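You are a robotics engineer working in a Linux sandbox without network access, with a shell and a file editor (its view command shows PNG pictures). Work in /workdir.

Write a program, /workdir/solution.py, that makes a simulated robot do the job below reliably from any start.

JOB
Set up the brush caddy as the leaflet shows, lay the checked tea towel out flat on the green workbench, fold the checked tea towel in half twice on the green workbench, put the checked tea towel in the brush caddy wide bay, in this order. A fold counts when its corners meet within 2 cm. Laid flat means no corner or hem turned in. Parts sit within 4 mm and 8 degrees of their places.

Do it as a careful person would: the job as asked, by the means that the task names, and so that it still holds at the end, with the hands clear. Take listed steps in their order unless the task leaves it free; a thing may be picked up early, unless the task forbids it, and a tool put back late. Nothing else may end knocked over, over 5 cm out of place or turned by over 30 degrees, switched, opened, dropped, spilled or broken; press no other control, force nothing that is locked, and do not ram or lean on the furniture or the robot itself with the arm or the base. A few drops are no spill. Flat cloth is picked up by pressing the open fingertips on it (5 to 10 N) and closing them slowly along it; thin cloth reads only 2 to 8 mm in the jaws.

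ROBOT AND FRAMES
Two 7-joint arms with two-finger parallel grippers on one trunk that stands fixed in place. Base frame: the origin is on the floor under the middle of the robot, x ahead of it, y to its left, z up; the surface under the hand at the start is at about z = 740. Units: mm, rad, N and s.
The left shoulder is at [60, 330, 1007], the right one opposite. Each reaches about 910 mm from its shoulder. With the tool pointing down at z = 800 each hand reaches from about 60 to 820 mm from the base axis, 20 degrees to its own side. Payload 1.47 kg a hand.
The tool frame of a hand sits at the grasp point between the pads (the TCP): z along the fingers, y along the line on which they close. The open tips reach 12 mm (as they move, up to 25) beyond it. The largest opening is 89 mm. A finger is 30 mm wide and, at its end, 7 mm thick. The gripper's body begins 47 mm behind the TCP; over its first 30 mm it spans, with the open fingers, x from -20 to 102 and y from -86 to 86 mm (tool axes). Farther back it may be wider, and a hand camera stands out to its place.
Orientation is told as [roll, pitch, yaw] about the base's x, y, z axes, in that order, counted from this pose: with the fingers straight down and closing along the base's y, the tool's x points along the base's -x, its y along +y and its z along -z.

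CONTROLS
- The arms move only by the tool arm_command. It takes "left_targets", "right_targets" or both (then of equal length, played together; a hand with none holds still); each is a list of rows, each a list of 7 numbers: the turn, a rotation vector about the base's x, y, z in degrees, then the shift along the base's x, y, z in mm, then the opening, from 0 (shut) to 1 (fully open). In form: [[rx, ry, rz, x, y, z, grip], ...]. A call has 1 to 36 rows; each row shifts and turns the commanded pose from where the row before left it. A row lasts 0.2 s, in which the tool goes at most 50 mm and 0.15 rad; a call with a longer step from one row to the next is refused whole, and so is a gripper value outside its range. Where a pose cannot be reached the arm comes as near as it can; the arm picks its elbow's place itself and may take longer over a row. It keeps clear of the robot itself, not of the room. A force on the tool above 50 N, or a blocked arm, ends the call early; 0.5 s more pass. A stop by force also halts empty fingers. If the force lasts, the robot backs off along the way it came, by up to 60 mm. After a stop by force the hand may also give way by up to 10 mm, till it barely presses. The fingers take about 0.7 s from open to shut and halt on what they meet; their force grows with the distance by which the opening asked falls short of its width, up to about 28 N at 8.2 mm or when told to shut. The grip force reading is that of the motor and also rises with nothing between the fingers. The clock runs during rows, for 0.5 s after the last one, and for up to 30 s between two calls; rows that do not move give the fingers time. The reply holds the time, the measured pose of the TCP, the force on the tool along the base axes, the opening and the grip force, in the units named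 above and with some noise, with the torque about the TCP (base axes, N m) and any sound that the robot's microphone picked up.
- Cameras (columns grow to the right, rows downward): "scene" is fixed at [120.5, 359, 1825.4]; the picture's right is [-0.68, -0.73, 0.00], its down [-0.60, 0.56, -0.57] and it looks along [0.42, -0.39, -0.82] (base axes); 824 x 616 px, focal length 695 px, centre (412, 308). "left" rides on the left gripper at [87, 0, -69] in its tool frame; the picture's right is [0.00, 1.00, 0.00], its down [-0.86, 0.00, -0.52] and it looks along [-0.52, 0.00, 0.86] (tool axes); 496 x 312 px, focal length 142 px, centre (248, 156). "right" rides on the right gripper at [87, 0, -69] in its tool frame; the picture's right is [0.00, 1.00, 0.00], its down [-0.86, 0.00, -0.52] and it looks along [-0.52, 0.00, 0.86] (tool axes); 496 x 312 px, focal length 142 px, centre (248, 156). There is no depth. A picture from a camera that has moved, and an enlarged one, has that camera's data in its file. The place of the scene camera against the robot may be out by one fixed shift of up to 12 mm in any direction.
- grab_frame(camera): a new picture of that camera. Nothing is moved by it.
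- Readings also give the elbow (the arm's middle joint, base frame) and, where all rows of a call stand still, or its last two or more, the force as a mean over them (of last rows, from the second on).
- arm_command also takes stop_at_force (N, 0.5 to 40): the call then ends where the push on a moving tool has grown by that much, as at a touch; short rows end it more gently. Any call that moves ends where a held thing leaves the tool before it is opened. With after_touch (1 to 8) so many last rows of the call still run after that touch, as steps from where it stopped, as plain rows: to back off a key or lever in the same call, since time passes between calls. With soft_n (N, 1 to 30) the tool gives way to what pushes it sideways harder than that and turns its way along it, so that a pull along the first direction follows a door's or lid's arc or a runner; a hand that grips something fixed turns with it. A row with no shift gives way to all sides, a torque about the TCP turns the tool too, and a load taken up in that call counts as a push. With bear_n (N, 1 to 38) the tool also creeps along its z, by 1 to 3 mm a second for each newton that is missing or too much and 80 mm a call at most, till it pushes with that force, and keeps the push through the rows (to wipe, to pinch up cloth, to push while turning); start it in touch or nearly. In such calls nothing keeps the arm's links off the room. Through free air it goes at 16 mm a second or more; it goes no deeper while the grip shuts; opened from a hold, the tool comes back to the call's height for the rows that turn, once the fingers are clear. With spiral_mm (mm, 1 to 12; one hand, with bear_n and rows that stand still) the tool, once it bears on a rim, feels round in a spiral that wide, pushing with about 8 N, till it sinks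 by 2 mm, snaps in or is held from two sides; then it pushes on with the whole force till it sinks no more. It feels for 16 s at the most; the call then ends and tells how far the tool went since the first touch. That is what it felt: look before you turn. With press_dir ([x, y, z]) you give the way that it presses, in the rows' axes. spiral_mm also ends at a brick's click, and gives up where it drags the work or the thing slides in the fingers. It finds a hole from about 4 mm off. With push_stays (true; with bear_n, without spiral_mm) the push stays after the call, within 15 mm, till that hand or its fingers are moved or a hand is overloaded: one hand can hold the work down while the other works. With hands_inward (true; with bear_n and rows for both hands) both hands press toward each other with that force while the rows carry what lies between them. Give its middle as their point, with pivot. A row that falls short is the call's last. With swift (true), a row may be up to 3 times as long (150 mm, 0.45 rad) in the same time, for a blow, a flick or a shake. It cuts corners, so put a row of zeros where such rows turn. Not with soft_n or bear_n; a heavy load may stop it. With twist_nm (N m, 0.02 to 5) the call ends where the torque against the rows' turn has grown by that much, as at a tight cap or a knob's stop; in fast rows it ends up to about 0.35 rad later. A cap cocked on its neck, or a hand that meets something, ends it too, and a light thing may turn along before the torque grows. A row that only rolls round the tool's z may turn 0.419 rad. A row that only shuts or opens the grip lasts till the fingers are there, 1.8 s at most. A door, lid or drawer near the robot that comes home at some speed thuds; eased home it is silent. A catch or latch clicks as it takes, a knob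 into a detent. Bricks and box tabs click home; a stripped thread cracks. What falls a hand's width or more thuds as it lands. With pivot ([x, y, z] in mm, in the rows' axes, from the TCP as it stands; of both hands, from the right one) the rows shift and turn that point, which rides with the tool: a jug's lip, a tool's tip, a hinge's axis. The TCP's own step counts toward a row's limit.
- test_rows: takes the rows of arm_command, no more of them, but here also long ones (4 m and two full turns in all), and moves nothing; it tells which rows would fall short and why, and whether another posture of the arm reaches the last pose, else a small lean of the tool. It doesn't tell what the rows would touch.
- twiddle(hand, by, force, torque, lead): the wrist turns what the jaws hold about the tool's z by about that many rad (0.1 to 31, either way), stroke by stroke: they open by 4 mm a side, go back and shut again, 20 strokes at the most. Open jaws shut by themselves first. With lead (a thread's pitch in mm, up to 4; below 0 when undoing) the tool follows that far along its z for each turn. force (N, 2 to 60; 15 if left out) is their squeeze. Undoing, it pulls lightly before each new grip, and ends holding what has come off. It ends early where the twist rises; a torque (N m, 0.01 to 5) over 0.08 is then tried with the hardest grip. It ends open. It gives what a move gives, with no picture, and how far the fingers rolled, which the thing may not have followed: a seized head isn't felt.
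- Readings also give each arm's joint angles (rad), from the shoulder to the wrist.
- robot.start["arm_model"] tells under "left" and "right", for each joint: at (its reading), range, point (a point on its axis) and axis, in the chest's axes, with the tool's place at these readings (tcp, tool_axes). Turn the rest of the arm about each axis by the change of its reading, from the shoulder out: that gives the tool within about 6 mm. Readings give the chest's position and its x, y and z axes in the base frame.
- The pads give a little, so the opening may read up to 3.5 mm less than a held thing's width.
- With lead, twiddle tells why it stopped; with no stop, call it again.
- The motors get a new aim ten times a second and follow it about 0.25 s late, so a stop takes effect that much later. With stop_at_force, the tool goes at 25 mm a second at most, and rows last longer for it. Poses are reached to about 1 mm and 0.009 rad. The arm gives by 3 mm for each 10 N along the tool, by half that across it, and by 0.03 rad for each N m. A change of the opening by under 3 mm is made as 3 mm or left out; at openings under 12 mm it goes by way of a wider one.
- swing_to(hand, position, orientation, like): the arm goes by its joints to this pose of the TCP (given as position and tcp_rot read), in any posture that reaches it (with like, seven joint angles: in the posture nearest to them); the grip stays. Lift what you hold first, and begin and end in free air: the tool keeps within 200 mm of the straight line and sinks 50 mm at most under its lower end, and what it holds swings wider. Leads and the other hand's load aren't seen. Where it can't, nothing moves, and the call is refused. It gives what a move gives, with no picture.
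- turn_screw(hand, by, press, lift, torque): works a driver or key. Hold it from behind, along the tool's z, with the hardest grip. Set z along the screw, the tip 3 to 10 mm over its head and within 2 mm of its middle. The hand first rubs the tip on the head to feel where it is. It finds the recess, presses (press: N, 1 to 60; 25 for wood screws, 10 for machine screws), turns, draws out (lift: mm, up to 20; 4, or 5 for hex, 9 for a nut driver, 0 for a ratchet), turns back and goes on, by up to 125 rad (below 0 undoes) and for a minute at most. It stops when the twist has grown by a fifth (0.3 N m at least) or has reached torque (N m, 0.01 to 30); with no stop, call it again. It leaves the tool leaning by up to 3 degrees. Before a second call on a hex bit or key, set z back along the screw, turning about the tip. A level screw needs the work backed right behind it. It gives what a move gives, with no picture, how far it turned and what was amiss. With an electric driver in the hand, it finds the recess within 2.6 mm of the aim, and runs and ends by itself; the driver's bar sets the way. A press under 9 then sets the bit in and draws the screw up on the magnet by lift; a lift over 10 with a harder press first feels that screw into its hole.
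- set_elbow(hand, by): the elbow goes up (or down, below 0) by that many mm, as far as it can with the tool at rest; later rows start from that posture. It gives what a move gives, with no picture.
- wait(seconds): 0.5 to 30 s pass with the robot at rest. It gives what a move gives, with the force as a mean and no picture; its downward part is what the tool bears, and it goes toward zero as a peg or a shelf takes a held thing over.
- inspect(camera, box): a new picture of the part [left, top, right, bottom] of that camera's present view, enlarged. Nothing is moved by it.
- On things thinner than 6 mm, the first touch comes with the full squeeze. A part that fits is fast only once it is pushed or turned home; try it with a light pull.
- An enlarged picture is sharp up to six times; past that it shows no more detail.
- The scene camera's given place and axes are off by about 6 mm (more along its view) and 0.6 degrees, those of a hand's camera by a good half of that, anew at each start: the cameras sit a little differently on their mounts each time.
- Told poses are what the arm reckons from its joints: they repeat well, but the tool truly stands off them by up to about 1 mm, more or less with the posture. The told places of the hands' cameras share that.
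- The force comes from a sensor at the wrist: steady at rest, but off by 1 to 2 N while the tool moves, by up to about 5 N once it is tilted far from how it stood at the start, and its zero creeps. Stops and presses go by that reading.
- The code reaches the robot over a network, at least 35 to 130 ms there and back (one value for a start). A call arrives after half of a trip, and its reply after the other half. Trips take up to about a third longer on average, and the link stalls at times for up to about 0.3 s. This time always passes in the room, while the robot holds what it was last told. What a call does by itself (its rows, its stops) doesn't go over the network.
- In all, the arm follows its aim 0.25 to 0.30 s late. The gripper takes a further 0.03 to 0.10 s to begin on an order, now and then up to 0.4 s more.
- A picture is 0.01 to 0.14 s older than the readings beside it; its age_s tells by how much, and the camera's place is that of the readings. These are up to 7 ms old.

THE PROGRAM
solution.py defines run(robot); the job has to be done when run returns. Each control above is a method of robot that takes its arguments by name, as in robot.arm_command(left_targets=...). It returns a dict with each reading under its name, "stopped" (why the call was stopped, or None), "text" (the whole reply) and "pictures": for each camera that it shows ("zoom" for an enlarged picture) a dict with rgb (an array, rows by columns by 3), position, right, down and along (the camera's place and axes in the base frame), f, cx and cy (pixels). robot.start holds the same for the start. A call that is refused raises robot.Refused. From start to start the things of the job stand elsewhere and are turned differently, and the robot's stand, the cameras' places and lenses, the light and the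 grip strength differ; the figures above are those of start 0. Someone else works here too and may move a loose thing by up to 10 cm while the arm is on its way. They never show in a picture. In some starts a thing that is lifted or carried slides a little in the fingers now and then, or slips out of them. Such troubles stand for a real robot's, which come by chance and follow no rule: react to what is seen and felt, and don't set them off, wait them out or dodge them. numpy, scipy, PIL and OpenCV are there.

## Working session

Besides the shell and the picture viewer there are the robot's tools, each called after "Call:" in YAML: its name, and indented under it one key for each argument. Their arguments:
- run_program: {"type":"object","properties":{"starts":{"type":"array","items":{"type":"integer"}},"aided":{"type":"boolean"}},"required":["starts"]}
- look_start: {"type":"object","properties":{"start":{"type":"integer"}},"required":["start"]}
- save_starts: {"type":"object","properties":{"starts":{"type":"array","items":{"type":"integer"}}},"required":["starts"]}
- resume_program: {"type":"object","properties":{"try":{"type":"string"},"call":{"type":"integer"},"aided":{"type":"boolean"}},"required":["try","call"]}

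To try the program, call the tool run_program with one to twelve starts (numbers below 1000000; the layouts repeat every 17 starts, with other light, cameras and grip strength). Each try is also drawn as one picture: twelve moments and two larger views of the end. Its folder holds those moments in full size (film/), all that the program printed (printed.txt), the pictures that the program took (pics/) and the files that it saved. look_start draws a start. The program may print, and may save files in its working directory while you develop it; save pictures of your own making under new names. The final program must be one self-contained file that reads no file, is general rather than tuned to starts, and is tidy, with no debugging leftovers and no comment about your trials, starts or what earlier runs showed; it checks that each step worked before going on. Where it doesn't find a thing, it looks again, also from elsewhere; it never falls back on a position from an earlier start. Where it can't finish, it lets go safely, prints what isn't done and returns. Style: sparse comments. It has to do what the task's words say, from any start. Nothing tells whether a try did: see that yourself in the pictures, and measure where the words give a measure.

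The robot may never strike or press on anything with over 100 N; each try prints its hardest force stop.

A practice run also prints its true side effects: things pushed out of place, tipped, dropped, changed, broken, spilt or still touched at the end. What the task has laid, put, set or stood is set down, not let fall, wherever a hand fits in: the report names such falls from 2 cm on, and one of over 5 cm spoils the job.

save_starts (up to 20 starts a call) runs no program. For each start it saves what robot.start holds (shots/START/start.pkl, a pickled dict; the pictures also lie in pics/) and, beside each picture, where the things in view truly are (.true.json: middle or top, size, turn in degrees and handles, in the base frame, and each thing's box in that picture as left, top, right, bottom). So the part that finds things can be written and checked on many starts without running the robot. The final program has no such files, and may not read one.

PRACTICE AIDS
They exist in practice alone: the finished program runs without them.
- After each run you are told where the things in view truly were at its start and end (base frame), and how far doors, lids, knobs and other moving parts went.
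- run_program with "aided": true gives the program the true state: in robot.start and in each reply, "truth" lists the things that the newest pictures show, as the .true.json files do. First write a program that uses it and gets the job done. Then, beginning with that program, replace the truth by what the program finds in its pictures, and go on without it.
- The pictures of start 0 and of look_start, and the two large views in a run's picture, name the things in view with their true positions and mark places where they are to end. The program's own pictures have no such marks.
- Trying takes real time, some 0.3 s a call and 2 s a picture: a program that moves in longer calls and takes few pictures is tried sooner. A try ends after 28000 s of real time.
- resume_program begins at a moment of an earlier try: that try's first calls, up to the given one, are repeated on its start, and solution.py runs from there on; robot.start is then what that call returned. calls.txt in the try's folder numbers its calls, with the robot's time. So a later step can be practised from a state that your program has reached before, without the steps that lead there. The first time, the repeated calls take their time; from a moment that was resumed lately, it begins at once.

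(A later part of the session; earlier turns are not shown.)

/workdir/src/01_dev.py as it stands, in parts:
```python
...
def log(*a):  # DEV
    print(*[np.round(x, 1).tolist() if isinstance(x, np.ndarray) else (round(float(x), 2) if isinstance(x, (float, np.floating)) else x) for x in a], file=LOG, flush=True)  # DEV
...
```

Call:
run_program:
  starts: [85,87,89,92,93,94,95,97,98,99,100,101]
  aided: true

```text
start 85: the program ran to its end; ended at 1530 s after 925 calls; force stops 0; side effects: none; picture: runs/089_start85/film.png
truly, at the start (base frame, mm): brush caddy middle [373.0, -60.0, 760.0], turned -93.0 degrees; caddy handle middle [628.0, -101.0, 791.0], turned -89.0 degrees; red tube middle [538.0, 24.0, 783.0], turned -89.0 degrees; red stencil brush middle [593.0, -25.0, 811.0], turned -89.0 degrees; paste stick middle [549.0, -78.0, 787.0], turned -89.0 degrees; yellow tube middle [539.0, -26.0, 783.0], turned -89.0 degrees; yellow stencil brush middle [591.0, 75.0, 811.0], turned -89.0 degrees; paste stick middle [573.0, -131.0, 787.0], turned -131.0 degrees; blue tube middle [695.0, 72.0, 754.0], turned -91.0 degrees; blue stencil brush middle [592.0, 25.0, 811.0], turned -89.0 degrees; paste stick middle [555.0, -242.0, 752.0], turned -175.0 degrees; checked tea towel middle [547.0, -355.0, 762.0], its own corners [[506.0, -242.0, 741.0], [490.0, -346.0, 741.0], [536.0, -460.0, 741.0], [560.0, -295.0, 748.0]], 20% lying open; green workbench top [648.0, -298.0, 740.0], turned -90.0 degrees; brush caddy wide bay top [376.0, -5.0, 748.0], turned -93.0 degrees; brush board middle [579.0, -50.0, 758.0], turned -89.0 degrees; caddy leaflet middle [770.0, -174.0, 873.0], turned -88.0 degrees
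truly, at the end (base frame, mm): brush caddy middle [374.0, -57.0, 760.0], turned -93.0 degrees; caddy handle middle [371.0, -103.0, 793.0], turned 177.0 degrees; red tube middle [431.0, -136.0, 785.0], turned 47.0 degrees; red stencil brush middle [432.0, -135.0, 827.0], turned -89.0 degrees; paste stick middle [308.0, -179.0, 789.0], turned -118.0 degrees; yellow tube middle [371.0, -133.0, 785.0], turned -13.0 degrees; yellow stencil brush middle [370.0, -132.0, 827.0], turned -119.0 degrees; paste stick middle [368.0, -183.0, 789.0], turned 140.0 degrees; blue tube middle [311.0, -130.0, 785.0], turned 139.0 degrees; blue stencil brush middle [309.0, -128.0, 827.0], turned -103.0 degrees; paste stick middle [427.0, -184.0, 789.0], turned 21.0 degrees; checked tea towel middle [427.0, -383.0, 744.0], its own corners [[554.0, -554.0, 747.0], [264.0, -490.0, 741.0], [327.0, -242.0, 748.0], [587.0, -267.0, 741.0]], 86% lying open; green workbench top [648.0, -298.0, 740.0], turned -90.0 degrees; brush caddy wide bay top [377.0, -2.0, 748.0], turned -93.0 degrees; small yellow t-shirt middle [519.0, 437.0, 772.0], its own corners (two of the hem, then the upper outer ends) [[428.0, 407.0, 746.0], [515.0, 399.0, 742.0], [593.0, 366.0, 743.0], [487.0, 532.0, 741.0]], the middle of its top edge [608.0, 483.0, 747.0], 23% lying open
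Beginning again with the towel: the corners of the second fold do not meet.
Not done: the towel does not lie flat; the towel is not folded and put in the caddy.

start 87: the program ran to its end; ended at 1465 s after 904 calls; force stops 0; side effects: none; picture: runs/089_start87/film.png
truly, at the start (base frame, mm): brush caddy middle [332.0, -84.0, 760.0], turned -94.0 degrees; caddy handle middle [583.0, -126.0, 791.0], turned -88.0 degrees; red tube middle [491.0, -3.0, 783.0], turned -88.0 degrees; red stencil brush middle [546.0, -51.0, 811.0], turned -88.0 degrees; paste stick middle [515.0, -102.0, 787.0], turned -134.0 degrees; yellow tube middle [492.0, -53.0, 783.0], turned -88.0 degrees; yellow stencil brush middle [543.0, 49.0, 811.0], turned -88.0 degrees; paste stick middle [506.0, -157.0, 787.0], turned -88.0 degrees; blue tube middle [647.0, 35.0, 754.0], turned -89.0 degrees; blue stencil brush middle [545.0, -1.0, 811.0], turned -88.0 degrees; paste stick middle [473.0, -315.0, 781.0], turned -117.0 degrees; checked tea towel middle [397.0, -476.0, 761.0], its own corners [[375.0, -360.0, 741.0], [356.0, -478.0, 741.0], [386.0, -593.0, 741.0], [409.0, -405.0, 761.0]], 20% lying open; green workbench top [598.0, -348.0, 740.0], turned -90.0 degrees; brush caddy wide bay top [336.0, -29.0, 748.0], turned -94.0 degrees; small yellow t-shirt middle [469.0, 387.0, 772.0], its own corners (two of the hem, then the upper outer ends) [[378.0, 357.0, 746.0], [465.0, 349.0, 742.0], [543.0, 316.0, 743.0], [437.0, 482.0, 741.0]], the middle of its top edge [558.0, 433.0, 747.0], 23% lying open; brush board middle [533.0, -76.0, 758.0], turned -88.0 degrees
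truly, at the end (base frame, mm): brush caddy middle [333.0, -88.0, 760.0], turned -94.0 degrees; caddy handle middle [329.0, -134.0, 793.0], turned 176.0 degrees; red tube middle [387.0, -167.0, 785.0], turned 47.0 degrees; red stencil brush middle [387.0, -168.0, 827.0], turned -89.0 degrees; paste stick middle [265.0, -208.0, 789.0], turned -150.0 degrees; yellow tube middle [328.0, -164.0, 785.0], turned 2.0 degrees; yellow stencil brush middle [329.0, -163.0, 827.0], turned -118.0 degrees; paste stick middle [325.0, -213.0, 789.0], turned -118.0 degrees; blue tube middle [268.0, -160.0, 785.0], turned -78.0 degrees; blue stencil brush middle [268.0, -160.0, 827.0], turned -104.0 degrees; paste stick middle [384.0, -218.0, 789.0], turned 168.0 degrees; checked tea towel middle [334.0, -31.0, 755.0], its own corners [[254.0, -93.0, 749.0], [256.0, -97.0, 749.0], [259.0, -103.0, 755.0], [265.0, -77.0, 749.0]], 24% lying open; green workbench top [598.0, -348.0, 740.0], turned -90.0 degrees; brush caddy wide bay top [337.0, -33.0, 748.0], turned -94.0 degrees; small yellow t-shirt middle [469.0, 387.0, 772.0], its own corners (two of the hem, then the upper outer ends) [[378.0, 357.0, 746.0], [465.0, 349.0, 742.0], [543.0, 316.0, 743.0], [437.0, 482.0, 741.0]], the middle of its top edge [558.0, 433.0, 747.0], 23% lying open
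Beginning again with the towel: the corners of the second fold do not meet.

start 89: the program ran to its end; ended at 1397 s after 855 calls; force stops 0; side effects: none; picture: runs/089_start89/film.png
truly, at the start (base frame, mm): brush caddy middle [385.0, -44.0, 760.0], turned -87.0 degrees; caddy handle middle [638.0, -50.0, 791.0], turned -91.0 degrees; red tube middle [553.0, 78.0, 783.0], turned -91.0 degrees; red stencil brush middle [606.0, 27.0, 811.0], turned -91.0 degrees; paste stick middle [567.0, -82.0, 787.0], turned 87.0 degrees; yellow tube middle [552.0, 28.0, 783.0], turned -91.0 degrees; yellow stencil brush middle [608.0, 127.0, 811.0], turned -91.0 degrees; paste stick middle [598.0, -132.0, 787.0], turned -86.0 degrees; blue tube middle [652.0, 114.0, 783.0], turned -35.0 degrees; blue stencil brush middle [607.0, 77.0, 811.0], turned -91.0 degrees; paste stick middle [546.0, -270.0, 781.0], turned -51.0 degrees; checked tea towel middle [530.0, -431.0, 764.0], its own corners [[520.0, -322.0, 741.0], [489.0, -436.0, 741.0], [532.0, -534.0, 741.0], [507.0, -369.0, 771.0]], 16% lying open; green workbench top [648.0, -248.0, 740.0], turned -90.0 degrees; brush caddy wide bay top [383.0, 11.0, 748.0], turned -87.0 degrees; small yellow t-shirt middle [519.0, 487.0, 772.0], its own corners (two of the hem, then the upper outer ends) [[428.0, 457.0, 746.0], [515.0, 449.0, 742.0], [593.0, 416.0, 743.0], [487.0, 582.0, 741.0]], the middle of its top edge [608.0, 533.0, 747.0], 23% lying open; brush board middle [592.0, 3.0, 758.0], turned -91.0 degrees
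truly, at the end (base frame, mm): brush caddy middle [386.0, -45.0, 760.0], turned -87.0 degrees; caddy handle middle [388.0, -91.0, 793.0], turned -177.0 degrees; red tube middle [449.0, -118.0, 785.0], turned 44.0 degrees; red stencil brush middle [447.0, -119.0, 827.0], turned -61.0 degrees; paste stick middle [331.0, -174.0, 789.0], turned 57.0 degrees; yellow tube middle [390.0, -122.0, 785.0], turned -15.0 degrees; yellow stencil brush middle [388.0, -120.0, 827.0], turned -136.0 degrees; paste stick middle [452.0, -166.0, 789.0], turned -161.0 degrees; blue tube middle [330.0, -124.0, 785.0], turned -95.0 degrees; blue stencil brush middle [328.0, -124.0, 827.0], turned -137.0 degrees; paste stick middle [392.0, -170.0, 789.0], turned -126.0 degrees; checked tea towel middle [427.0, -382.0, 745.0], its own corners [[589.0, -524.0, 741.0], [297.0, -499.0, 754.0], [263.0, -254.0, 751.0], [548.0, -247.0, 741.0]], 80% lying open; green workbench top [648.0, -248.0, 740.0], turned -90.0 degrees; brush caddy wide bay top [383.0, 10.0, 748.0], turned -87.0 degrees; small yellow t-shirt middle [519.0, 487.0, 772.0], its own corners (two of the hem, then the upper outer ends) [[428.0, 457.0, 746.0], [515.0, 449.0, 742.0], [593.0, 416.0, 743.0], [487.0, 582.0, 741.0]], the middle of its top edge [608.0, 533.0, 747.0], 23% lying open
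Beginning again with the towel: the corners of the second fold do not meet.
Looking again: the towel slipped out.
Not done: the towel does not lie flat; the towel is not folded and put in the caddy.

start 92: the program ran to its end; ended at 1069 s after 660 calls; force stops 0; side effects: none; picture: runs/089_start92/film.png
truly, at the start (base frame, mm): brush caddy middle [371.0, -101.0, 761.0], turned -92.0 degrees; caddy handle middle [633.0, -91.0, 791.0], turned -88.0 degrees; red tube middle [637.0, 95.0, 783.0], turned -5.0 degrees; red stencil brush middle [596.0, -16.0, 811.0], turned -88.0 degrees; paste stick middle [529.0, -87.0, 787.0], turned -86.0 degrees; yellow tube middle [542.0, -18.0, 783.0], turned -88.0 degrees; yellow stencil brush middle [592.0, 84.0, 811.0], turned -88.0 degrees; paste stick middle [597.0, -88.0, 787.0], turned 92.0 degrees; blue tube middle [538.0, 82.0, 783.0], turned -88.0 degrees; blue stencil brush middle [594.0, 34.0, 811.0], turned -88.0 degrees; paste stick middle [543.0, -276.0, 781.0], turned 168.0 degrees; checked tea towel middle [437.0, -358.0, 763.0], its own corners [[466.0, -254.0, 740.0], [409.0, -360.0, 741.0], [436.0, -458.0, 741.0], [380.0, -380.0, 753.0]], 16% lying open; green workbench top [648.0, -298.0, 740.0], turned -90.0 degrees; brush caddy wide bay top [373.0, -46.0, 749.0], turned -92.0 degrees; brush board middle [583.0, -41.0, 758.0], turned -88.0 degrees; caddy leaflet middle [821.0, -213.0, 873.0], turned -80.0 degrees
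truly, at the end (base frame, mm): brush caddy middle [372.0, -97.0, 760.0], turned -92.0 degrees; caddy handle middle [370.0, -143.0, 793.0], turned 178.0 degrees; red tube middle [429.0, -174.0, 785.0], turned -36.0 degrees; red stencil brush middle [430.0, -174.0, 827.0], turned -71.0 degrees; paste stick middle [307.0, -220.0, 789.0], turned -116.0 degrees; yellow tube middle [369.0, -173.0, 785.0], turned 32.0 degrees; yellow stencil brush middle [370.0, -172.0, 827.0], turned -120.0 degrees; paste stick middle [428.0, -222.0, 789.0], turned 17.0 degrees; blue tube middle [309.0, -171.0, 785.0], turned 33.0 degrees; blue stencil brush middle [309.0, -171.0, 827.0], turned -132.0 degrees; paste stick middle [368.0, -222.0, 789.0], turned 93.0 degrees; checked tea towel middle [368.0, -34.0, 757.0], its own corners [[297.0, -104.0, 752.0], [300.0, -109.0, 753.0], [305.0, -115.0, 751.0], [311.0, -95.0, 768.0]], 23% lying open; green workbench top [648.0, -298.0, 740.0], turned -90.0 degrees; brush caddy wide bay top [373.0, -42.0, 748.0], turned -92.0 degrees; small yellow t-shirt middle [519.0, 437.0, 772.0], its own corners (two of the hem, then the upper outer ends) [[428.0, 407.0, 746.0], [515.0, 399.0, 742.0], [593.0, 366.0, 743.0], [487.0, 532.0, 741.0]], the middle of its top edge [608.0, 483.0, 747.0], 23% lying open

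start 93: the program ran to its end; ended at 1131 s after 688 calls; force stops 0; side effects: none; picture: runs/089_start93/film.png
truly, at the start (base frame, mm): brush caddy middle [382.0, -82.0, 760.0], turned -86.0 degrees; caddy handle middle [631.0, -110.0, 791.0], turned -90.0 degrees; red tube middle [543.0, 17.0, 783.0], turned -90.0 degrees; red stencil brush middle [597.0, -33.0, 811.0], turned -90.0 degrees; paste stick middle [589.0, -85.0, 787.0], turned 156.0 degrees; yellow tube middle [543.0, -33.0, 783.0], turned -90.0 degrees; yellow stencil brush middle [597.0, 67.0, 811.0], turned -90.0 degrees; paste stick middle [553.0, -138.0, 787.0], turned -90.0 degrees; blue tube middle [703.0, 74.0, 754.0], turned -96.0 degrees; blue stencil brush middle [597.0, 17.0, 811.0], turned -90.0 degrees; paste stick middle [567.0, -261.0, 781.0], turned 5.0 degrees; checked tea towel middle [468.0, -439.0, 761.0], its own corners [[432.0, -319.0, 741.0], [421.0, -436.0, 741.0], [453.0, -550.0, 741.0], [480.0, -382.0, 742.0]], 20% lying open; green workbench top [648.0, -298.0, 740.0], turned -90.0 degrees; brush caddy wide bay top [379.0, -27.0, 748.0], turned -86.0 degrees; brush board middle [583.0, -58.0, 758.0], turned -90.0 degrees; small yellow t-shirt middle [519.0, 437.0, 772.0], its own corners (two of the hem, then the upper outer ends) [[428.0, 407.0, 746.0], [515.0, 399.0, 742.0], [593.0, 366.0, 743.0], [487.0, 532.0, 741.0]], the middle of its top edge [608.0, 483.0, 747.0], 23% lying open
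truly, at the end (base frame, mm): brush caddy middle [382.0, -81.0, 760.0], turned -86.0 degrees; caddy handle middle [385.0, -127.0, 793.0], turned -176.0 degrees; red tube middle [446.0, -153.0, 785.0], turned 142.0 degrees; red stencil brush middle [449.0, -151.0, 827.0], turned -74.0 degrees; paste stick middle [450.0, -200.0, 789.0], turned 81.0 degrees; yellow tube middle [387.0, -157.0, 785.0], turned -10.0 degrees; yellow stencil brush middle [388.0, -158.0, 827.0], turned -120.0 degrees; paste stick middle [390.0, -204.0, 789.0], turned -179.0 degrees; blue tube middle [327.0, -161.0, 785.0], turned -144.0 degrees; blue stencil brush middle [327.0, -163.0, 827.0], turned -104.0 degrees; paste stick middle [331.0, -210.0, 789.0], turned -84.0 degrees; checked tea towel middle [375.0, -26.0, 755.0], its own corners [[297.0, -92.0, 765.0], [307.0, -93.0, 761.0], [300.0, -95.0, 754.0], [300.0, -90.0, 755.0]], 23% lying open; green workbench top [648.0, -298.0, 740.0], turned -90.0 degrees; brush caddy wide bay top [378.0, -26.0, 748.0], turned -86.0 degrees; small yellow t-shirt middle [519.0, 437.0, 772.0], its own corners (two of the hem, then the upper outer ends) [[428.0, 407.0, 746.0], [515.0, 399.0, 742.0], [593.0, 366.0, 743.0], [487.0, 532.0, 741.0]], the middle of its top edge [608.0, 483.0, 747.0], 23% lying open

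start 94: the program ran to its end; ended at 1474 s after 868 calls; force stops 0; side effects: none; picture: runs/089_start94/film.png
truly, at the start (base frame, mm): brush caddy middle [355.0, -79.0, 760.0], turned -90.0 degrees; caddy handle middle [583.0, -126.0, 791.0], turned -91.0 degrees; red tube middle [497.0, 2.0, 783.0], turned -91.0 degrees; red stencil brush middle [550.0, -49.0, 811.0], turned -91.0 degrees; paste stick middle [543.0, -93.0, 787.0], turned -36.0 degrees; yellow tube middle [659.0, 51.0, 754.0], turned 97.0 degrees; yellow stencil brush middle [552.0, 51.0, 811.0], turned -91.0 degrees; paste stick middle [516.0, -152.0, 787.0], turned -177.0 degrees; blue tube middle [498.0, 52.0, 783.0], turned -91.0 degrees; blue stencil brush middle [551.0, 1.0, 811.0], turned -91.0 degrees; paste stick middle [513.0, -305.0, 781.0], turned 42.0 degrees; checked tea towel middle [446.0, -494.0, 761.0], its own corners [[427.0, -380.0, 741.0], [399.0, -489.0, 741.0], [426.0, -610.0, 741.0], [468.0, -442.0, 744.0]], 21% lying open; green workbench top [598.0, -348.0, 740.0], turned -90.0 degrees; brush caddy wide bay top [354.0, -24.0, 748.0], turned -90.0 degrees; small yellow t-shirt middle [469.0, 387.0, 772.0], its own corners (two of the hem, then the upper outer ends) [[378.0, 357.0, 746.0], [465.0, 348.0, 742.0], [544.0, 316.0, 743.0], [437.0, 482.0, 741.0]], the middle of its top edge [558.0, 433.0, 747.0], 23% lying open; brush board middle [536.0, -74.0, 758.0], turned -91.0 degrees
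truly, at the end (base frame, mm): brush caddy middle [355.0, -81.0, 760.0], turned -89.0 degrees; caddy handle middle [355.0, -127.0, 793.0], turned -179.0 degrees; red tube middle [416.0, -157.0, 785.0], turned 44.0 degrees; red stencil brush middle [416.0, -157.0, 827.0], turned -92.0 degrees; paste stick middle [295.0, -206.0, 789.0], turned -99.0 degrees; yellow tube middle [356.0, -157.0, 785.0], turned 98.0 degrees; yellow stencil brush middle [356.0, -156.0, 827.0], turned -122.0 degrees; paste stick middle [417.0, -206.0, 789.0], turned 108.0 degrees; blue tube middle [296.0, -158.0, 785.0], turned 175.0 degrees; blue stencil brush middle [295.0, -157.0, 827.0], turned -106.0 degrees; paste stick middle [358.0, -206.0, 789.0], turned -34.0 degrees; checked tea towel middle [540.0, -398.0, 753.0], its own corners [[514.0, -297.0, 741.0], [489.0, -306.0, 741.0], [523.0, -538.0, 741.0], [524.0, -520.0, 748.0]], 21% lying open; green workbench top [598.0, -348.0, 740.0], turned -90.0 degrees; brush caddy wide bay top [355.0, -26.0, 748.0], turned -89.0 degrees; small yellow t-shirt middle [469.0, 387.0, 772.0], its own corners (two of the hem, then the upper outer ends) [[378.0, 357.0, 746.0], [465.0, 348.0, 742.0], [544.0, 316.0, 743.0], [437.0, 482.0, 741.0]], the middle of its top edge [558.0, 433.0, 747.0], 23% lying open
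Beginning again with the towel: the corners of the second fold do not meet.
Not done: the towel does not lie flat; the towel is not folded and put in the caddy.

start 95: the program ran to its end; ended at 1515 s after 897 calls; force stops 0; side effects: none; picture: runs/089_start95/film.png
truly, at the start (base frame, mm): brush caddy middle [330.0, -152.0, 760.0], turned -88.0 degrees; caddy handle middle [581.0, -210.0, 791.0], turned -90.0 degrees; red tube middle [540.0, -183.0, 783.0], turned -33.0 degrees; red stencil brush middle [547.0, -133.0, 811.0], turned -90.0 degrees; paste stick middle [586.0, -17.0, 787.0], turned 156.0 degrees; yellow tube middle [652.0, -35.0, 754.0], turned 95.0 degrees; yellow stencil brush middle [547.0, -33.0, 811.0], turned -90.0 degrees; paste stick middle [503.0, -238.0, 787.0], turned -90.0 degrees; blue tube middle [493.0, -33.0, 783.0], turned -90.0 degrees; blue stencil brush middle [547.0, -83.0, 811.0], turned -90.0 degrees; paste stick middle [517.0, -416.0, 781.0], turned 28.0 degrees; checked tea towel middle [475.0, -541.0, 763.0], its own corners [[434.0, -424.0, 741.0], [423.0, -546.0, 741.0], [454.0, -649.0, 743.0], [475.0, -495.0, 777.0]], 21% lying open; green workbench top [598.0, -398.0, 740.0], turned -90.0 degrees; brush caddy wide bay top [327.0, -97.0, 748.0], turned -88.0 degrees; small yellow t-shirt middle [469.0, 337.0, 772.0], its own corners (two of the hem, then the upper outer ends) [[378.0, 307.0, 746.0], [465.0, 299.0, 742.0], [543.0, 266.0, 743.0], [437.0, 432.0, 741.0]], the middle of its top edge [558.0, 383.0, 747.0], 23% lying open; brush board middle [533.0, -158.0, 758.0], turned -90.0 degrees
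truly, at the end (base frame, mm): brush caddy middle [328.0, -154.0, 760.0], turned -88.0 degrees; caddy handle middle [331.0, -200.0, 793.0], turned -178.0 degrees; red tube middle [391.0, -228.0, 785.0], turned 132.0 degrees; red stencil brush middle [391.0, -228.0, 827.0], turned -90.0 degrees; paste stick middle [272.0, -281.0, 789.0], turned 111.0 degrees; yellow tube middle [332.0, -230.0, 785.0], turned 127.0 degrees; yellow stencil brush middle [330.0, -230.0, 827.0], turned -120.0 degrees; paste stick middle [393.0, -276.0, 789.0], turned -165.0 degrees; blue tube middle [271.0, -232.0, 785.0], turned 15.0 degrees; blue stencil brush middle [270.0, -233.0, 827.0], turned -121.0 degrees; paste stick middle [333.0, -279.0, 789.0], turned -33.0 degrees; checked tea towel middle [419.0, -397.0, 747.0], its own corners [[560.0, -527.0, 741.0], [536.0, -309.0, 747.0], [268.0, -312.0, 741.0], [274.0, -533.0, 748.0]], 69% lying open; green workbench top [598.0, -398.0, 740.0], turned -90.0 degrees; brush caddy wide bay top [326.0, -99.0, 748.0], turned -88.0 degrees; small yellow t-shirt middle [469.0, 337.0, 772.0], its own corners (two of the hem, then the upper outer ends) [[378.0, 307.0, 746.0], [465.0, 299.0, 742.0], [543.0, 266.0, 743.0], [437.0, 432.0, 741.0]], the middle of its top edge [558.0, 383.0, 747.0], 23% lying open
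Beginning again with the towel: the corners of the second fold do not meet.
Not done: the towel does not lie flat; the towel is not folded and put in the caddy.

start 97: the program ran to its end; ended at 815 s after 515 calls; force stops 0; side effects: none; picture: runs/089_start97/film.png
truly, at the start (base frame, mm): brush caddy middle [326.0, 20.0, 760.0], turned -90.0 degrees; caddy handle middle [574.0, -73.0, 791.0], turned -89.0 degrees; red tube middle [522.0, -38.0, 783.0], turned 165.0 degrees; red stencil brush middle [539.0, 3.0, 811.0], turned -89.0 degrees; paste stick middle [516.0, -97.0, 787.0], turned 75.0 degrees; yellow tube middle [577.0, 118.0, 783.0], turned 94.0 degrees; yellow stencil brush middle [538.0, 103.0, 811.0], turned -89.0 degrees; paste stick middle [539.0, -162.0, 787.0], turned 27.0 degrees; blue tube middle [514.0, 183.0, 754.0], turned 177.0 degrees; blue stencil brush middle [538.0, 53.0, 811.0], turned -89.0 degrees; paste stick middle [450.0, -208.0, 781.0], turned -74.0 degrees; checked tea towel middle [430.0, -387.0, 764.0], its own corners [[405.0, -275.0, 741.0], [386.0, -383.0, 741.0], [425.0, -487.0, 741.0], [416.0, -331.0, 779.0]], 18% lying open; green workbench top [598.0, -248.0, 740.0], turned -90.0 degrees; brush caddy wide bay top [326.0, 75.0, 748.0], turned -90.0 degrees; small yellow t-shirt middle [469.0, 487.0, 772.0], its own corners (two of the hem, then the upper outer ends) [[378.0, 457.0, 746.0], [465.0, 448.0, 742.0], [544.0, 416.0, 743.0], [437.0, 582.0, 741.0]], the middle of its top edge [558.0, 533.0, 747.0], 23% lying open; brush board middle [525.0, -22.0, 758.0], turned -89.0 degrees
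truly, at the end (base frame, mm): brush caddy middle [325.0, 19.0, 760.0], turned -90.0 degrees; caddy handle middle [325.0, -27.0, 793.0], turned 180.0 degrees; red tube middle [384.0, -57.0, 785.0], turned -135.0 degrees; red stencil brush middle [384.0, -57.0, 827.0], turned -104.0 degrees; paste stick middle [264.0, -106.0, 789.0], turned 46.0 degrees; yellow tube middle [324.0, -57.0, 785.0], turned 49.0 degrees; yellow stencil brush middle [324.0, -56.0, 827.0], turned -119.0 degrees; paste stick middle [385.0, -105.0, 789.0], turned -63.0 degrees; blue tube middle [264.0, -57.0, 785.0], turned 139.0 degrees; blue stencil brush middle [265.0, -58.0, 827.0], turned -104.0 degrees; paste stick middle [324.0, -106.0, 789.0], turned -90.0 degrees; checked tea towel middle [314.0, 73.0, 754.0], its own corners [[237.0, 3.0, 757.0], [248.0, 4.0, 758.0], [240.0, 0.0, 749.0], [239.0, 6.0, 751.0]], 24% lying open; green workbench top [598.0, -248.0, 740.0], turned -90.0 degrees; brush caddy wide bay top [325.0, 74.0, 748.0], turned -90.0 degrees; small yellow t-shirt middle [469.0, 487.0, 772.0], its own corners (two of the hem, then the upper outer ends) [[378.0, 457.0, 746.0], [465.0, 448.0, 742.0], [544.0, 416.0, 743.0], [437.0, 582.0, 741.0]], the middle of its top edge [558.0, 533.0, 747.0], 23% lying open

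start 98: the program ran to its end; ended at 414 s after 281 calls; force stops 0; side effects: none; picture: runs/089_start98/film.png
truly, at the start (base frame, mm): brush caddy middle [430.0, -126.0, 760.0], turned 87.0 degrees; caddy handle middle [681.0, -160.0, 791.0], turned -90.0 degrees; red tube middle [593.0, -33.0, 783.0], turned -90.0 degrees; red stencil brush middle [647.0, -83.0, 811.0], turned -90.0 degrees; paste stick middle [576.0, -111.0, 787.0], turned -172.0 degrees; yellow tube middle [647.0, -231.0, 783.0], turned -91.0 degrees; yellow stencil brush middle [647.0, 17.0, 811.0], turned -90.0 degrees; paste stick middle [581.0, -224.0, 787.0], turned 119.0 degrees; blue tube middle [593.0, 17.0, 783.0], turned -90.0 degrees; blue stencil brush middle [647.0, -33.0, 811.0], turned -90.0 degrees; paste stick middle [603.0, -383.0, 781.0], turned 27.0 degrees; checked tea towel middle [566.0, -444.0, 762.0], its own corners [[559.0, -327.0, 741.0], [524.0, -436.0, 741.0], [550.0, -545.0, 741.0], [552.0, -392.0, 774.0]], 18% lying open; green workbench top [698.0, -348.0, 740.0], turned -90.0 degrees; brush caddy wide bay top [427.0, -181.0, 748.0], turned 87.0 degrees; brush board middle [633.0, -108.0, 758.0], turned -90.0 degrees; small yellow t-shirt middle [569.0, 387.0, 772.0], its own corners (two of the hem, then the upper outer ends) [[478.0, 357.0, 746.0], [565.0, 349.0, 742.0], [643.0, 316.0, 743.0], [537.0, 482.0, 741.0]], the middle of its top edge [658.0, 433.0, 747.0], 23% lying open
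truly, at the end (base frame, mm): brush caddy middle [431.0, -126.0, 760.0], turned 87.0 degrees; caddy handle middle [434.0, -80.0, 793.0], turned 177.0 degrees; red tube middle [375.0, -47.0, 785.0], turned 45.0 degrees; red stencil brush middle [376.0, -45.0, 827.0], turned -60.0 degrees; paste stick middle [377.0, 3.0, 789.0], turned -127.0 degrees; yellow tube middle [434.0, -50.0, 785.0], turned -62.0 degrees; yellow stencil brush middle [434.0, -51.0, 827.0], turned -105.0 degrees; paste stick middle [498.0, -3.0, 789.0], turned 164.0 degrees; blue tube middle [494.0, -53.0, 785.0], turned 175.0 degrees; blue stencil brush middle [496.0, -53.0, 827.0], turned -75.0 degrees; paste stick middle [438.0, -1.0, 789.0], turned 101.0 degrees; checked tea towel middle [566.0, -444.0, 762.0], its own corners [[559.0, -327.0, 741.0], [524.0, -436.0, 741.0], [550.0, -545.0, 741.0], [552.0, -392.0, 774.0]], 18% lying open; green workbench top [698.0, -348.0, 740.0], turned -90.0 degrees; brush caddy wide bay top [428.0, -181.0, 748.0], turned 87.0 degrees; small yellow t-shirt middle [569.0, 387.0, 772.0], its own corners (two of the hem, then the upper outer ends) [[478.0, 357.0, 746.0], [565.0, 349.0, 742.0], [643.0, 316.0, 743.0], [537.0, 482.0, 741.0]], the middle of its top edge [658.0, 433.0, 747.0], 23% lying open
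Not done: the board is out of reach; the towel is not folded and put in the caddy.

start 99: the program ran to its end; ended at 429 s after 276 calls; force stops 0; side effects: none; picture: runs/089_start99/film.png
truly, at the start (base frame, mm): brush caddy middle [431.0, -206.0, 760.0], turned -87.0 degrees; caddy handle middle [689.0, -199.0, 791.0], turned -91.0 degrees; red tube middle [603.0, -70.0, 783.0], turned -91.0 degrees; red stencil brush middle [656.0, -121.0, 811.0], turned -91.0 degrees; paste stick middle [651.0, -292.0, 787.0], turned -180.0 degrees; yellow tube middle [602.0, -120.0, 783.0], turned -91.0 degrees; yellow stencil brush middle [658.0, -21.0, 811.0], turned -91.0 degrees; paste stick middle [610.0, -225.0, 787.0], turned -91.0 degrees; blue tube middle [604.0, -20.0, 783.0], turned -91.0 degrees; blue stencil brush middle [657.0, -71.0, 811.0], turned -91.0 degrees; paste stick middle [610.0, -337.0, 752.0], turned -175.0 degrees; checked tea towel middle [594.0, -505.0, 760.0], its own corners [[564.0, -395.0, 741.0], [547.0, -505.0, 741.0], [591.0, -603.0, 741.0], [581.0, -440.0, 764.0]], 19% lying open; green workbench top [698.0, -398.0, 740.0], turned -90.0 degrees; brush caddy wide bay top [428.0, -151.0, 748.0], turned -87.0 degrees; brush board middle [642.0, -146.0, 758.0], turned -91.0 degrees; small yellow t-shirt middle [569.0, 337.0, 772.0], its own corners (two of the hem, then the upper outer ends) [[478.0, 307.0, 746.0], [565.0, 299.0, 742.0], [643.0, 266.0, 743.0], [537.0, 432.0, 741.0]], the middle of its top edge [658.0, 383.0, 747.0], 23% lying open
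truly, at the end (base frame, mm): brush caddy middle [433.0, -206.0, 760.0], turned -86.0 degrees; caddy handle middle [437.0, -252.0, 793.0], turned -176.0 degrees; red tube middle [498.0, -278.0, 785.0], turned 88.0 degrees; red stencil brush middle [497.0, -278.0, 827.0], turned -91.0 degrees; paste stick middle [502.0, -327.0, 789.0], turned 121.0 degrees; yellow tube middle [438.0, -282.0, 785.0], turned 30.0 degrees; yellow stencil brush middle [438.0, -281.0, 827.0], turned -121.0 degrees; paste stick middle [441.0, -332.0, 789.0], turned 179.0 degrees; blue tube middle [379.0, -286.0, 785.0], turned 163.0 degrees; blue stencil brush middle [378.0, -287.0, 827.0], turned -91.0 degrees; paste stick middle [383.0, -336.0, 789.0], turned 72.0 degrees; checked tea towel middle [594.0, -505.0, 760.0], its own corners [[564.0, -395.0, 741.0], [547.0, -505.0, 741.0], [591.0, -603.0, 741.0], [582.0, -439.0, 763.0]], 19% lying open; green workbench top [698.0, -398.0, 740.0], turned -90.0 degrees; brush caddy wide bay top [430.0, -151.0, 748.0], turned -86.0 degrees; small yellow t-shirt middle [569.0, 337.0, 772.0], its own corners (two of the hem, then the upper outer ends) [[478.0, 307.0, 746.0], [565.0, 299.0, 742.0], [643.0, 266.0, 743.0], [537.0, 432.0, 741.0]], the middle of its top edge [658.0, 383.0, 747.0], 23% lying open
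Not done: the board is out of reach; the towel is not folded and put in the caddy.

start 100: the program ran to its end; ended at 1160 s after 672 calls; force stops 0; side effects: none; picture: runs/089_start100/film.png
truly, at the start (base frame, mm): brush caddy middle [335.0, -107.0, 760.0], turned -85.0 degrees; caddy handle middle [581.0, -210.0, 791.0], turned -90.0 degrees; red tube middle [493.0, -83.0, 783.0], turned -90.0 degrees; red stencil brush middle [547.0, -133.0, 811.0], turned -90.0 degrees; paste stick middle [503.0, -186.0, 787.0], turned -90.0 degrees; yellow tube middle [493.0, -133.0, 783.0], turned -90.0 degrees; yellow stencil brush middle [547.0, -33.0, 811.0], turned -90.0 degrees; paste stick middle [526.0, -267.0, 787.0], turned -132.0 degrees; blue tube middle [493.0, -33.0, 783.0], turned -90.0 degrees; blue stencil brush middle [547.0, -83.0, 811.0], turned -90.0 degrees; paste stick middle [491.0, -461.0, 781.0], turned -45.0 degrees; checked tea towel middle [427.0, -458.0, 767.0], its own corners [[428.0, -340.0, 741.0], [414.0, -465.0, 741.0], [470.0, -546.0, 741.0], [354.0, -422.0, 743.0]], 19% lying open; green workbench top [598.0, -398.0, 740.0], turned -90.0 degrees; brush caddy wide bay top [330.0, -53.0, 748.0], turned -85.0 degrees; small yellow t-shirt middle [469.0, 337.0, 772.0], its own corners (two of the hem, then the upper outer ends) [[378.0, 307.0, 746.0], [465.0, 299.0, 742.0], [543.0, 266.0, 743.0], [437.0, 432.0, 741.0]], the middle of its top edge [558.0, 383.0, 747.0], 23% lying open; brush board middle [533.0, -158.0, 758.0], turned -90.0 degrees
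truly, at the end (base frame, mm): brush caddy middle [334.0, -108.0, 760.0], turned -86.0 degrees; caddy handle middle [338.0, -154.0, 793.0], turned -176.0 degrees; red tube middle [400.0, -179.0, 785.0], turned 45.0 degrees; red stencil brush middle [399.0, -180.0, 827.0], turned -75.0 degrees; paste stick middle [284.0, -235.0, 789.0], turned -165.0 degrees; yellow tube middle [340.0, -184.0, 785.0], turned -15.0 degrees; yellow stencil brush middle [340.0, -183.0, 827.0], turned -121.0 degrees; paste stick middle [344.0, -234.0, 789.0], turned 137.0 degrees; blue tube middle [280.0, -188.0, 785.0], turned 178.0 degrees; blue stencil brush middle [279.0, -190.0, 827.0], turned -105.0 degrees; paste stick middle [402.0, -228.0, 789.0], turned -90.0 degrees; checked tea towel middle [333.0, -50.0, 757.0], its own corners [[268.0, -115.0, 761.0], [254.0, -107.0, 755.0], [257.0, -121.0, 750.0], [275.0, -127.0, 749.0]], 22% lying open; green workbench top [598.0, -398.0, 740.0], turned -90.0 degrees; brush caddy wide bay top [330.0, -53.0, 748.0], turned -86.0 degrees; small yellow t-shirt middle [469.0, 337.0, 772.0], its own corners (two of the hem, then the upper outer ends) [[378.0, 307.0, 746.0], [465.0, 299.0, 742.0], [543.0, 266.0, 743.0], [437.0, 432.0, 741.0]], the middle of its top edge [558.0, 383.0, 747.0], 23% lying open

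start 101: the program ran to its end; ended at 1551 s after 929 calls; force stops 0; side effects: none; picture: runs/089_start101/film.png
truly, at the start (base frame, mm): brush caddy middle [341.0, -121.0, 760.0], turned -89.0 degrees; caddy handle middle [581.0, -144.0, 791.0], turned -92.0 degrees; red tube middle [652.0, 26.0, 754.0], turned 89.0 degrees; red stencil brush middle [549.0, -66.0, 811.0], turned -92.0 degrees; paste stick middle [520.0, -127.0, 787.0], turned 13.0 degrees; yellow tube middle [495.0, -64.0, 783.0], turned -92.0 degrees; yellow stencil brush middle [552.0, 34.0, 811.0], turned -92.0 degrees; paste stick middle [541.0, -177.0, 787.0], turned -28.0 degrees; blue tube middle [498.0, 36.0, 783.0], turned -92.0 degrees; blue stencil brush middle [551.0, -16.0, 811.0], turned -92.0 degrees; paste stick middle [514.0, -299.0, 781.0], turned -174.0 degrees; checked tea towel middle [431.0, -452.0, 764.0], its own corners [[402.0, -338.0, 741.0], [380.0, -446.0, 741.0], [416.0, -550.0, 741.0], [407.0, -407.0, 778.0]], 19% lying open; green workbench top [598.0, -348.0, 740.0], turned -90.0 degrees; brush caddy wide bay top [340.0, -66.0, 748.0], turned -89.0 degrees; caddy leaflet middle [781.0, -294.0, 873.0], turned -77.0 degrees; brush board middle [534.0, -90.0, 758.0], turned -92.0 degrees
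truly, at the end (base frame, mm): brush caddy middle [340.0, -123.0, 760.0], turned -89.0 degrees; caddy handle middle [341.0, -169.0, 793.0], turned -179.0 degrees; red tube middle [400.0, -199.0, 785.0], turned -28.0 degrees; red stencil brush middle [399.0, -199.0, 827.0], turned -107.0 degrees; paste stick middle [281.0, -247.0, 789.0], turned -17.0 degrees; yellow tube middle [341.0, -199.0, 785.0], turned 27.0 degrees; yellow stencil brush middle [341.0, -198.0, 827.0], turned -122.0 degrees; paste stick middle [401.0, -247.0, 789.0], turned -87.0 degrees; blue tube middle [280.0, -200.0, 785.0], turned 28.0 degrees; blue stencil brush middle [282.0, -199.0, 827.0], turned -107.0 degrees; paste stick middle [340.0, -247.0, 789.0], turned 111.0 degrees; checked tea towel middle [534.0, -356.0, 751.0], its own corners [[482.0, -353.0, 754.0], [421.0, -379.0, 748.0], [616.0, -509.0, 746.0], [469.0, -317.0, 761.0]], 28% lying open; green workbench top [598.0, -348.0, 740.0], turned -90.0 degrees; brush caddy wide bay top [339.0, -68.0, 748.0], turned -89.0 degrees; small yellow t-shirt middle [469.0, 387.0, 772.0], its own corners (two of the hem, then the upper outer ends) [[378.0, 357.0, 746.0], [465.0, 349.0, 742.0], [543.0, 316.0, 743.0], [437.0, 482.0, 741.0]], the middle of its top edge [558.0, 433.0, 747.0], 23% lying open
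Beginning again with the towel: the corners of the second fold do not meet.
Not done: the towel does not lie flat; the towel is not folded and put in the caddy.
```

```bash
cd /workdir; cat > tmp/ov.sh <<'E'
for d in runs/$1_start*; do echo "== ${d##*start}: $(grep -E '^(MARK|TROUBLE|FORCED|FOUR)' $d/log.txt | awk '/^FOUR/{printf "%s ", $2} /^MARK/{printf "%s ", $2} /^TROUBLE/{printf "[%s] ", substr($0,9,40)} /^FORCED/{printf "FORCED "}')"; grep -E '^(SAY|JUDGE|BAY|HEIGHTS|FAILED)' $d/log.txt | grep -v 'SAY spin' | cut -c1-${2:-140}; done
E
bash tmp/ov.sh 089
```

```text
== 100: 0.19 draw 0.26 tri open 0.69 turn 0.71 rehang 0.87 far 0.98 near 0.98 press 0.98 press 0.97 far 0.99 fold1 spin fold2 restore stow 
HEIGHTS [4.7, 0.1, 14.9, 0.2] [np.float64(0.4337669949979344), np.float64(0.321150652826676), np.float64(0.18083827910679234), np.float64(0.
HEIGHTS [5.3, 0.6, 17.4, 0.8] [np.float64(0.37376838220897135), np.float64(0.255357196821707), np.float64(0.15587684108463873), np.float64(0
HEIGHTS [4.5, -0.2, 13.3, 1.3] [np.float64(0.36866488765509037), np.float64(0.3334714865534644), np.float64(0.1862243071664374), np.float64(
SAY flat [322.0, 295.0] [290.0, 314.0, 291.0, 317.0] 0.99 [295, 436, 311, 313, 421, 292] [3, 4, 1, 16]
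SAY fold1 [322.0, 150.0] [147.0, 320.0, 148.0, 315.0] 0.5 [7, 322, 311, 316, 306, 21] [4, 1, 3, 20]
SAY fold2 [163.0, 155.0] [144.0, 156.0, 169.0, 148.0] 0.25 [10, 10, 13, 11, 19, 15] [8, 3, 1, 1]
JUDGE 5.23 8.03 -17.2 -2.73
SAY before [163.0, 155.0] [144.0, 156.0, 169.0, 148.0] 0.25 [10, 10, 13, 11, 19, 15] [8, 3, 1, 1]
SAY stowed [159.0, 158.0] [122.0, 163.0, 153.0, 147.0] 0.22 [17, 17, 18, 15, 30, 19] [21, 15, 10, 9]
BAY [-89.3, -79.7] [75.3, 79.7] 0.23
== 101: 0.19 draw 0.32 tri open 0.81 far 0.81 near 0.96 far 0.99 far 1.0 far 0.99 turn 0.83 turn 0.81 rehang 0.86 far 0.93 near 1.0 fold1 spin fold2 [the corners of the second fold do not me] 0.26 pull 0.2 draw 0.23 draw 0.23 tri 0.22 pull 0.17 draw 0.21 draw 0.22 tri 0.29 [the towel does not lie flat] 
HEIGHTS [-3.0, 0.9, 2.8, -3.0] [np.float64(0.5772447401582349), np.float64(0.3572176171864444), np.float64(0.3774835239102057), np.float64(0
SAY flat [314.0, 302.0] [311.0, 296.0, 312.0, 298.0] 0.98 [296, 431, 311, 309, 425, 294] [1, 8, 2, 4]
SAY fold1 [302.0, 161.0] [159.0, 301.0, 158.0, 296.0] 0.5 [296, 300, 4, 10, 293, 297] [4, 10, 1, 1]
SAY fold2 [170.0, 161.0] [141.0, 143.0, 177.0, 165.0] 0.26 [44, 43, 48, 38, 22, 58] [11, 1, 1, 8]
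JUDGE -16.16 25.15 -10.01 6.1
== 85: 0.2 draw 0.46 tri open 0.75 far 0.84 near 0.99 turn 0.98 rehang 0.84 far 0.9 near 0.94 turn 0.93 turn 0.94 rehang 0.83 far 0.89 near 0.98 fold1 spin fold2 [the corners of the second fold do not me] 0.26 pull 0.37 tri open 0.74 far 0.91 near 0.95 far 0.95 turn 0.87 [the towel does not lie flat] 
HEIGHTS [-2.1, 1.3, -0.2, -3.1] [np.float64(0.38772003924333615), np.float64(0.3158683970984712), np.float64(0.22933524107357744), np.float6
SAY flat [317.0, 302.0] [306.0, 299.0, 309.0, 294.0] 0.97 [295, 434, 299, 311, 413, 293] [7, 7, 4, 8]
SAY fold1 [314.0, 161.0] [152.0, 318.0, 162.0, 297.0] 0.51 [296, 314, 24, 19, 277, 295] [4, 8, 2, 1]
SAY fold2 [182.0, 163.0] [130.0, 181.0, 173.0, 151.0] 0.26 [21, 27, 18, 25, 29, 43] [9, 1, 5, 1]
JUDGE 18.98 15.31 -27.41 -10.85
== 87: 0.2 draw 0.34 tri open 0.88 far 0.9 near 1.0 fold1 spin fold2 [the corners of the second fold do not me] 0.27 pull 0.44 tri open 0.85 far 0.91 near 0.97 turn 0.94 turn 0.94 rehang 0.85 far 0.87 near 0.96 far 0.98 fold1 spin fold2 restore stow 
HEIGHTS [9.1, 1.1, 2.9, -0.6] [np.float64(0.2684353006753681), np.float64(0.34807562853934154), np.float64(0.3192142770137239), np.float64(0
SAY flat [320.0, 297.0] [295.0, 317.0, 291.0, 317.0] 1.0 [292, 432, 314, 317, 430, 294] [1, 1, 3, 1]
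SAY fold1 [321.0, 154.0] [149.0, 321.0, 147.0, 315.0] 0.5 [4, 320, 317, 317, 314, 5] [1, 3, 5, 1]
SAY fold2 [170.0, 162.0] [153.0, 163.0, 174.0, 151.0] 0.28 [17, 25, 17, 12, 8, 9] [9, 8, 1, 5]
JUDGE 10.76 13.29 -7.49 -0.86
HEIGHTS [0.6, -1.5, -0.3, -0.8] [np.float64(0.37923643603891766), np.float64(0.12203207135468497), np.float64(0.04215081586431506), np.float
SAY flat [312.0, 302.0] [303.0, 293.0, 309.0, 299.0] 0.97 [296, 433, 313, 307, 421, 292] [1, 7, 1, 2]
SAY fold1 [303.0, 162.0] [157.0, 302.0, 159.0, 296.0] 0.51 [298, 301, 6, 6, 293, 296] [1, 1, 6, 3]
SAY fold2 [164.0, 154.0] [151.0, 163.0, 153.0, 155.0] 0.26 [2, 7, 8, 7, 9, 12] [2, 3, 8, 1]
JUDGE 2.61 1.4 -0.33 -5.08
SAY before [164.0, 154.0] [151.0, 163.0, 153.0, 156.0] 0.26 [2, 7, 8, 7, 9, 12] [2, 3, 8, 1]
SAY stowed [162.0, 151.0] [145.0, 162.0, 132.0, 158.0] 0.24 [4, 13, 19, 9, 22, 27] [9, 9, 15, 9]
BAY [-83.8, -78.6] [78.8, 73.5] 0.24
== 89: 0.17 draw 0.19 draw 0.25 tri open 0.69 turn 0.68 rehang 0.82 far 0.86 near 0.97 far 1.0 press 0.99 fold1 spin fold2 [the corners of the second fold do not me] 0.28 pull 0.31 tri [the towel slipped out] 0.2 draw 0.27 tri 0.33 pull 0.29 tri open 0.78 far 0.91 near 0.97 turn 0.8 [the towel does not lie flat] 
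HEIGHTS [-2.6, 0.0, 2.4, -16.3] [np.float64(0.3674326551508123), np.float64(0.3195204298930307), np.float64(0.29724328256019017), np.float64
HEIGHTS [-0.5, -0.2, 2.1, 0.2] [np.float64(0.3750179107222525), np.float64(0.29846926865739976), np.float64(0.36284324427964304), np.float64
SAY flat [321.0, 296.0] [290.0, 316.0, 293.0, 315.0] 0.99 [295, 437, 316, 313, 427, 298] [1, 4, 1, 4]
SAY fold1 [322.0, 151.0] [149.0, 322.0, 147.0, 317.0] 0.52 [4, 321, 317, 317, 313, 6] [2, 1, 3, 7]
SAY fold2 [173.0, 164.0] [154.0, 167.0, 178.0, 148.0] 0.27 [20, 11, 17, 19, 35, 20] [6, 1, 1, 1]
JUDGE 14.74 16.91 -6.98 -3.87
== 92: 0.18 draw 0.26 tri open 0.77 far 0.77 near 0.97 far 0.98 press 1.0 press 1.0 fold1 spin fold2 restore stow 
HEIGHTS [-1.0, 9.0, -0.4, -4.2] [np.float64(0.40862204701139654), np.float64(0.18562345237174996), np.float64(0.36090101695783416), np.float
HEIGHTS [-1.8, 9.3, 2.0, -3.5] [np.float64(0.4113956061349131), np.float64(0.11876950733266786), np.float64(0.31553690146703023), np.float64
HEIGHTS [-1.2, 9.0, -2.2, -3.0] [np.float64(0.41791906461811085), np.float64(0.16088418935853788), np.float64(0.4333223039826038), np.float6
SAY flat [318.0, 301.0] [316.0, 298.0, 313.0, 294.0] 1.0 [296, 437, 312, 314, 422, 293] [1, 2, 1, 14]
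SAY fold1 [304.0, 162.0] [159.0, 303.0, 157.0, 294.0] 0.52 [298, 302, 18, 5, 289, 293] [1, 1, 3, 16]
SAY fold2 [165.0, 156.0] [137.0, 170.0, 161.0, 149.0] 0.25 [9, 13, 20, 5, 19, 20] [4, 5, 3, 18]
JUDGE 7.99 9.28 -14.93 -12.9
SAY before [165.0, 156.0] [137.0, 169.0, 162.0, 148.0] 0.25 [9, 13, 20, 5, 19, 20] [4, 5, 3, 18]
SAY stowed [169.0, 143.0] [131.0, 171.0, 118.0, 154.0] 0.23 [6, 14, 23, 8, 23, 27] [12, 13, 11, 28]
BAY [-95.5, -74.7] [73.9, 70.4] 0.22
== 93: 0.21 draw 0.31 tri open 0.39 draw 0.42 tri open 0.78 far 0.87 near 0.97 near 0.98 fold1 spin fold2 restore stow 
HEIGHTS [6.3, -0.8, 0.3, 8.4] [np.float64(0.2821519068490082), np.float64(0.3669486772612851), np.float64(0.13228545935147873), np.float64(-
SAY flat [321.0, 295.0] [288.0, 316.0, 295.0, 311.0] 0.98 [295, 434, 312, 315, 426, 294] [2, 1, 1, 2]
SAY fold1 [322.0, 151.0] [147.0, 319.0, 148.0, 315.0] 0.52 [6, 319, 317, 313, 311, 2] [3, 4, 3, 3]
SAY fold2 [163.0, 159.0] [157.0, 161.0, 163.0, 141.0] 0.26 [16, 9, 9, 12, 18, 6] [9, 4, 3, 4]
JUDGE 9.95 2.05 -4.33 -10.17
SAY before [163.0, 159.0] [157.0, 161.0, 163.0, 140.0] 0.26 [16, 9, 9, 12, 18, 6] [9, 4, 3, 4]
SAY stowed [162.0, 150.0] [128.0, 148.0, 162.0, 150.0] 0.23 [11, 12, 11, 10, 10, 5] [25, 21, 14, 15]
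BAY [-85.8, -87.6] [76.4, 74.3] 0.23
== 94: 0.21 draw 0.26 draw 0.4 tri open 0.39 draw 0.42 tri open 0.79 far 0.85 near 0.88 far 0.89 near 0.9 turn 0.76 turn 0.79 rehang 0.84 far 0.96 near 0.99 far 0.98 fold1 spin fold2 [the corners of the second fold do not me] 0.26 pull 0.2 tri 0.21 [the towel does not lie flat] 
HEIGHTS [4.2, 6.5, 0.9, -0.7] [np.float64(0.4003965001555929), np.float64(0.1991804979465062), np.float64(0.2835994656268505), np.float64(0.
SAY flat [324.0, 298.0] [295.0, 311.0, 285.0, 315.0] 0.97 [291, 434, 314, 313, 421, 290] [2, 2, 11, 1]
SAY fold1 [324.0, 153.0] [149.0, 321.0, 146.0, 317.0] 0.5 [4, 321, 318, 318, 315, 4] [4, 1, 1, 3]
SAY fold2 [170.0, 160.0] [144.0, 163.0, 174.0, 147.0] 0.25 [9, 28, 42, 19, 38, 31] [1, 3, 1, 13]
JUDGE 10.3 11.92 -18.09 -5.02
== 95: 0.21 draw 0.32 draw 0.43 tri open 0.36 draw 0.41 tri open 0.71 turn 0.75 turn 0.76 draw 0.81 turn 0.92 rehang 0.85 far 0.88 near 0.99 press 0.98 fold1 spin fold2 [the corners of the second fold do not me] 0.26 pull 0.27 tri 0.31 pull 0.56 tri open 0.88 [the towel does not lie flat] 
HEIGHTS [1.2, 10.7, -1.8, -3.0] [np.float64(0.31873053316600897), -1.0, np.float64(0.2781298162878728), np.float64(0.09629166256395782)] [[5
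HEIGHTS [1.5, 0.7, -1.5, -3.2] [np.float64(0.2847684549923067), np.float64(0.13684739749304659), np.float64(0.2508727771449295), np.float64(
SAY flat [319.0, 293.0] [293.0, 317.0, 288.0, 312.0] 0.98 [291, 425, 314, 306, 426, 291] [1, 1, 7, 2]
SAY fold1 [320.0, 151.0] [147.0, 318.0, 146.0, 315.0] 0.5 [5, 314, 315, 310, 311, 4] [5, 2, 1, 5]
SAY fold2 [177.0, 155.0] [151.0, 152.0, 184.0, 139.0] 0.26 [13, 38, 7, 25, 13, 37] [1, 1, 3, 6]
JUDGE 1.33 24.04 -8.91 -11.73
== 97: 0.19 draw 0.31 tri open 0.87 far 0.91 near 0.99 fold1 spin fold2 restore stow 
HEIGHTS [-1.3, -2.1, 0.4, -13.2] [np.float64(0.36863154782609936), np.float64(0.4372632853607511), np.float64(0.25860490489190446), -1.0] [[
SAY flat [320.0, 295.0] [295.0, 317.0, 292.0, 314.0] 0.99 [293, 430, 310, 317, 427, 290] [1, 1, 4, 1]
SAY fold1 [320.0, 152.0] [147.0, 317.0, 149.0, 316.0] 0.5 [2, 317, 314, 317, 314, 6] [1, 3, 12, 9]
SAY fold2 [163.0, 153.0] [160.0, 152.0, 163.0, 147.0] 0.26 [5, 10, 8, 7, 11, 10] [7, 8, 1, 1]
JUDGE 1.66 2.92 0.07 -3.86
SAY before [163.0, 153.0] [160.0, 152.0, 163.0, 147.0] 0.26 [5, 10, 8, 7, 11, 10] [7, 8, 1, 1]
SAY stowed [165.0, 152.0] [136.0, 152.0, 165.0, 147.0] 0.24 [11, 9, 7, 13, 12, 6] [17, 18, 9, 11]
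BAY [-77.7, -94.0] [74.2, 71.2] 0.24
== 98: [the board is out of reach] 
== 99: [the board is out of reach] 
```

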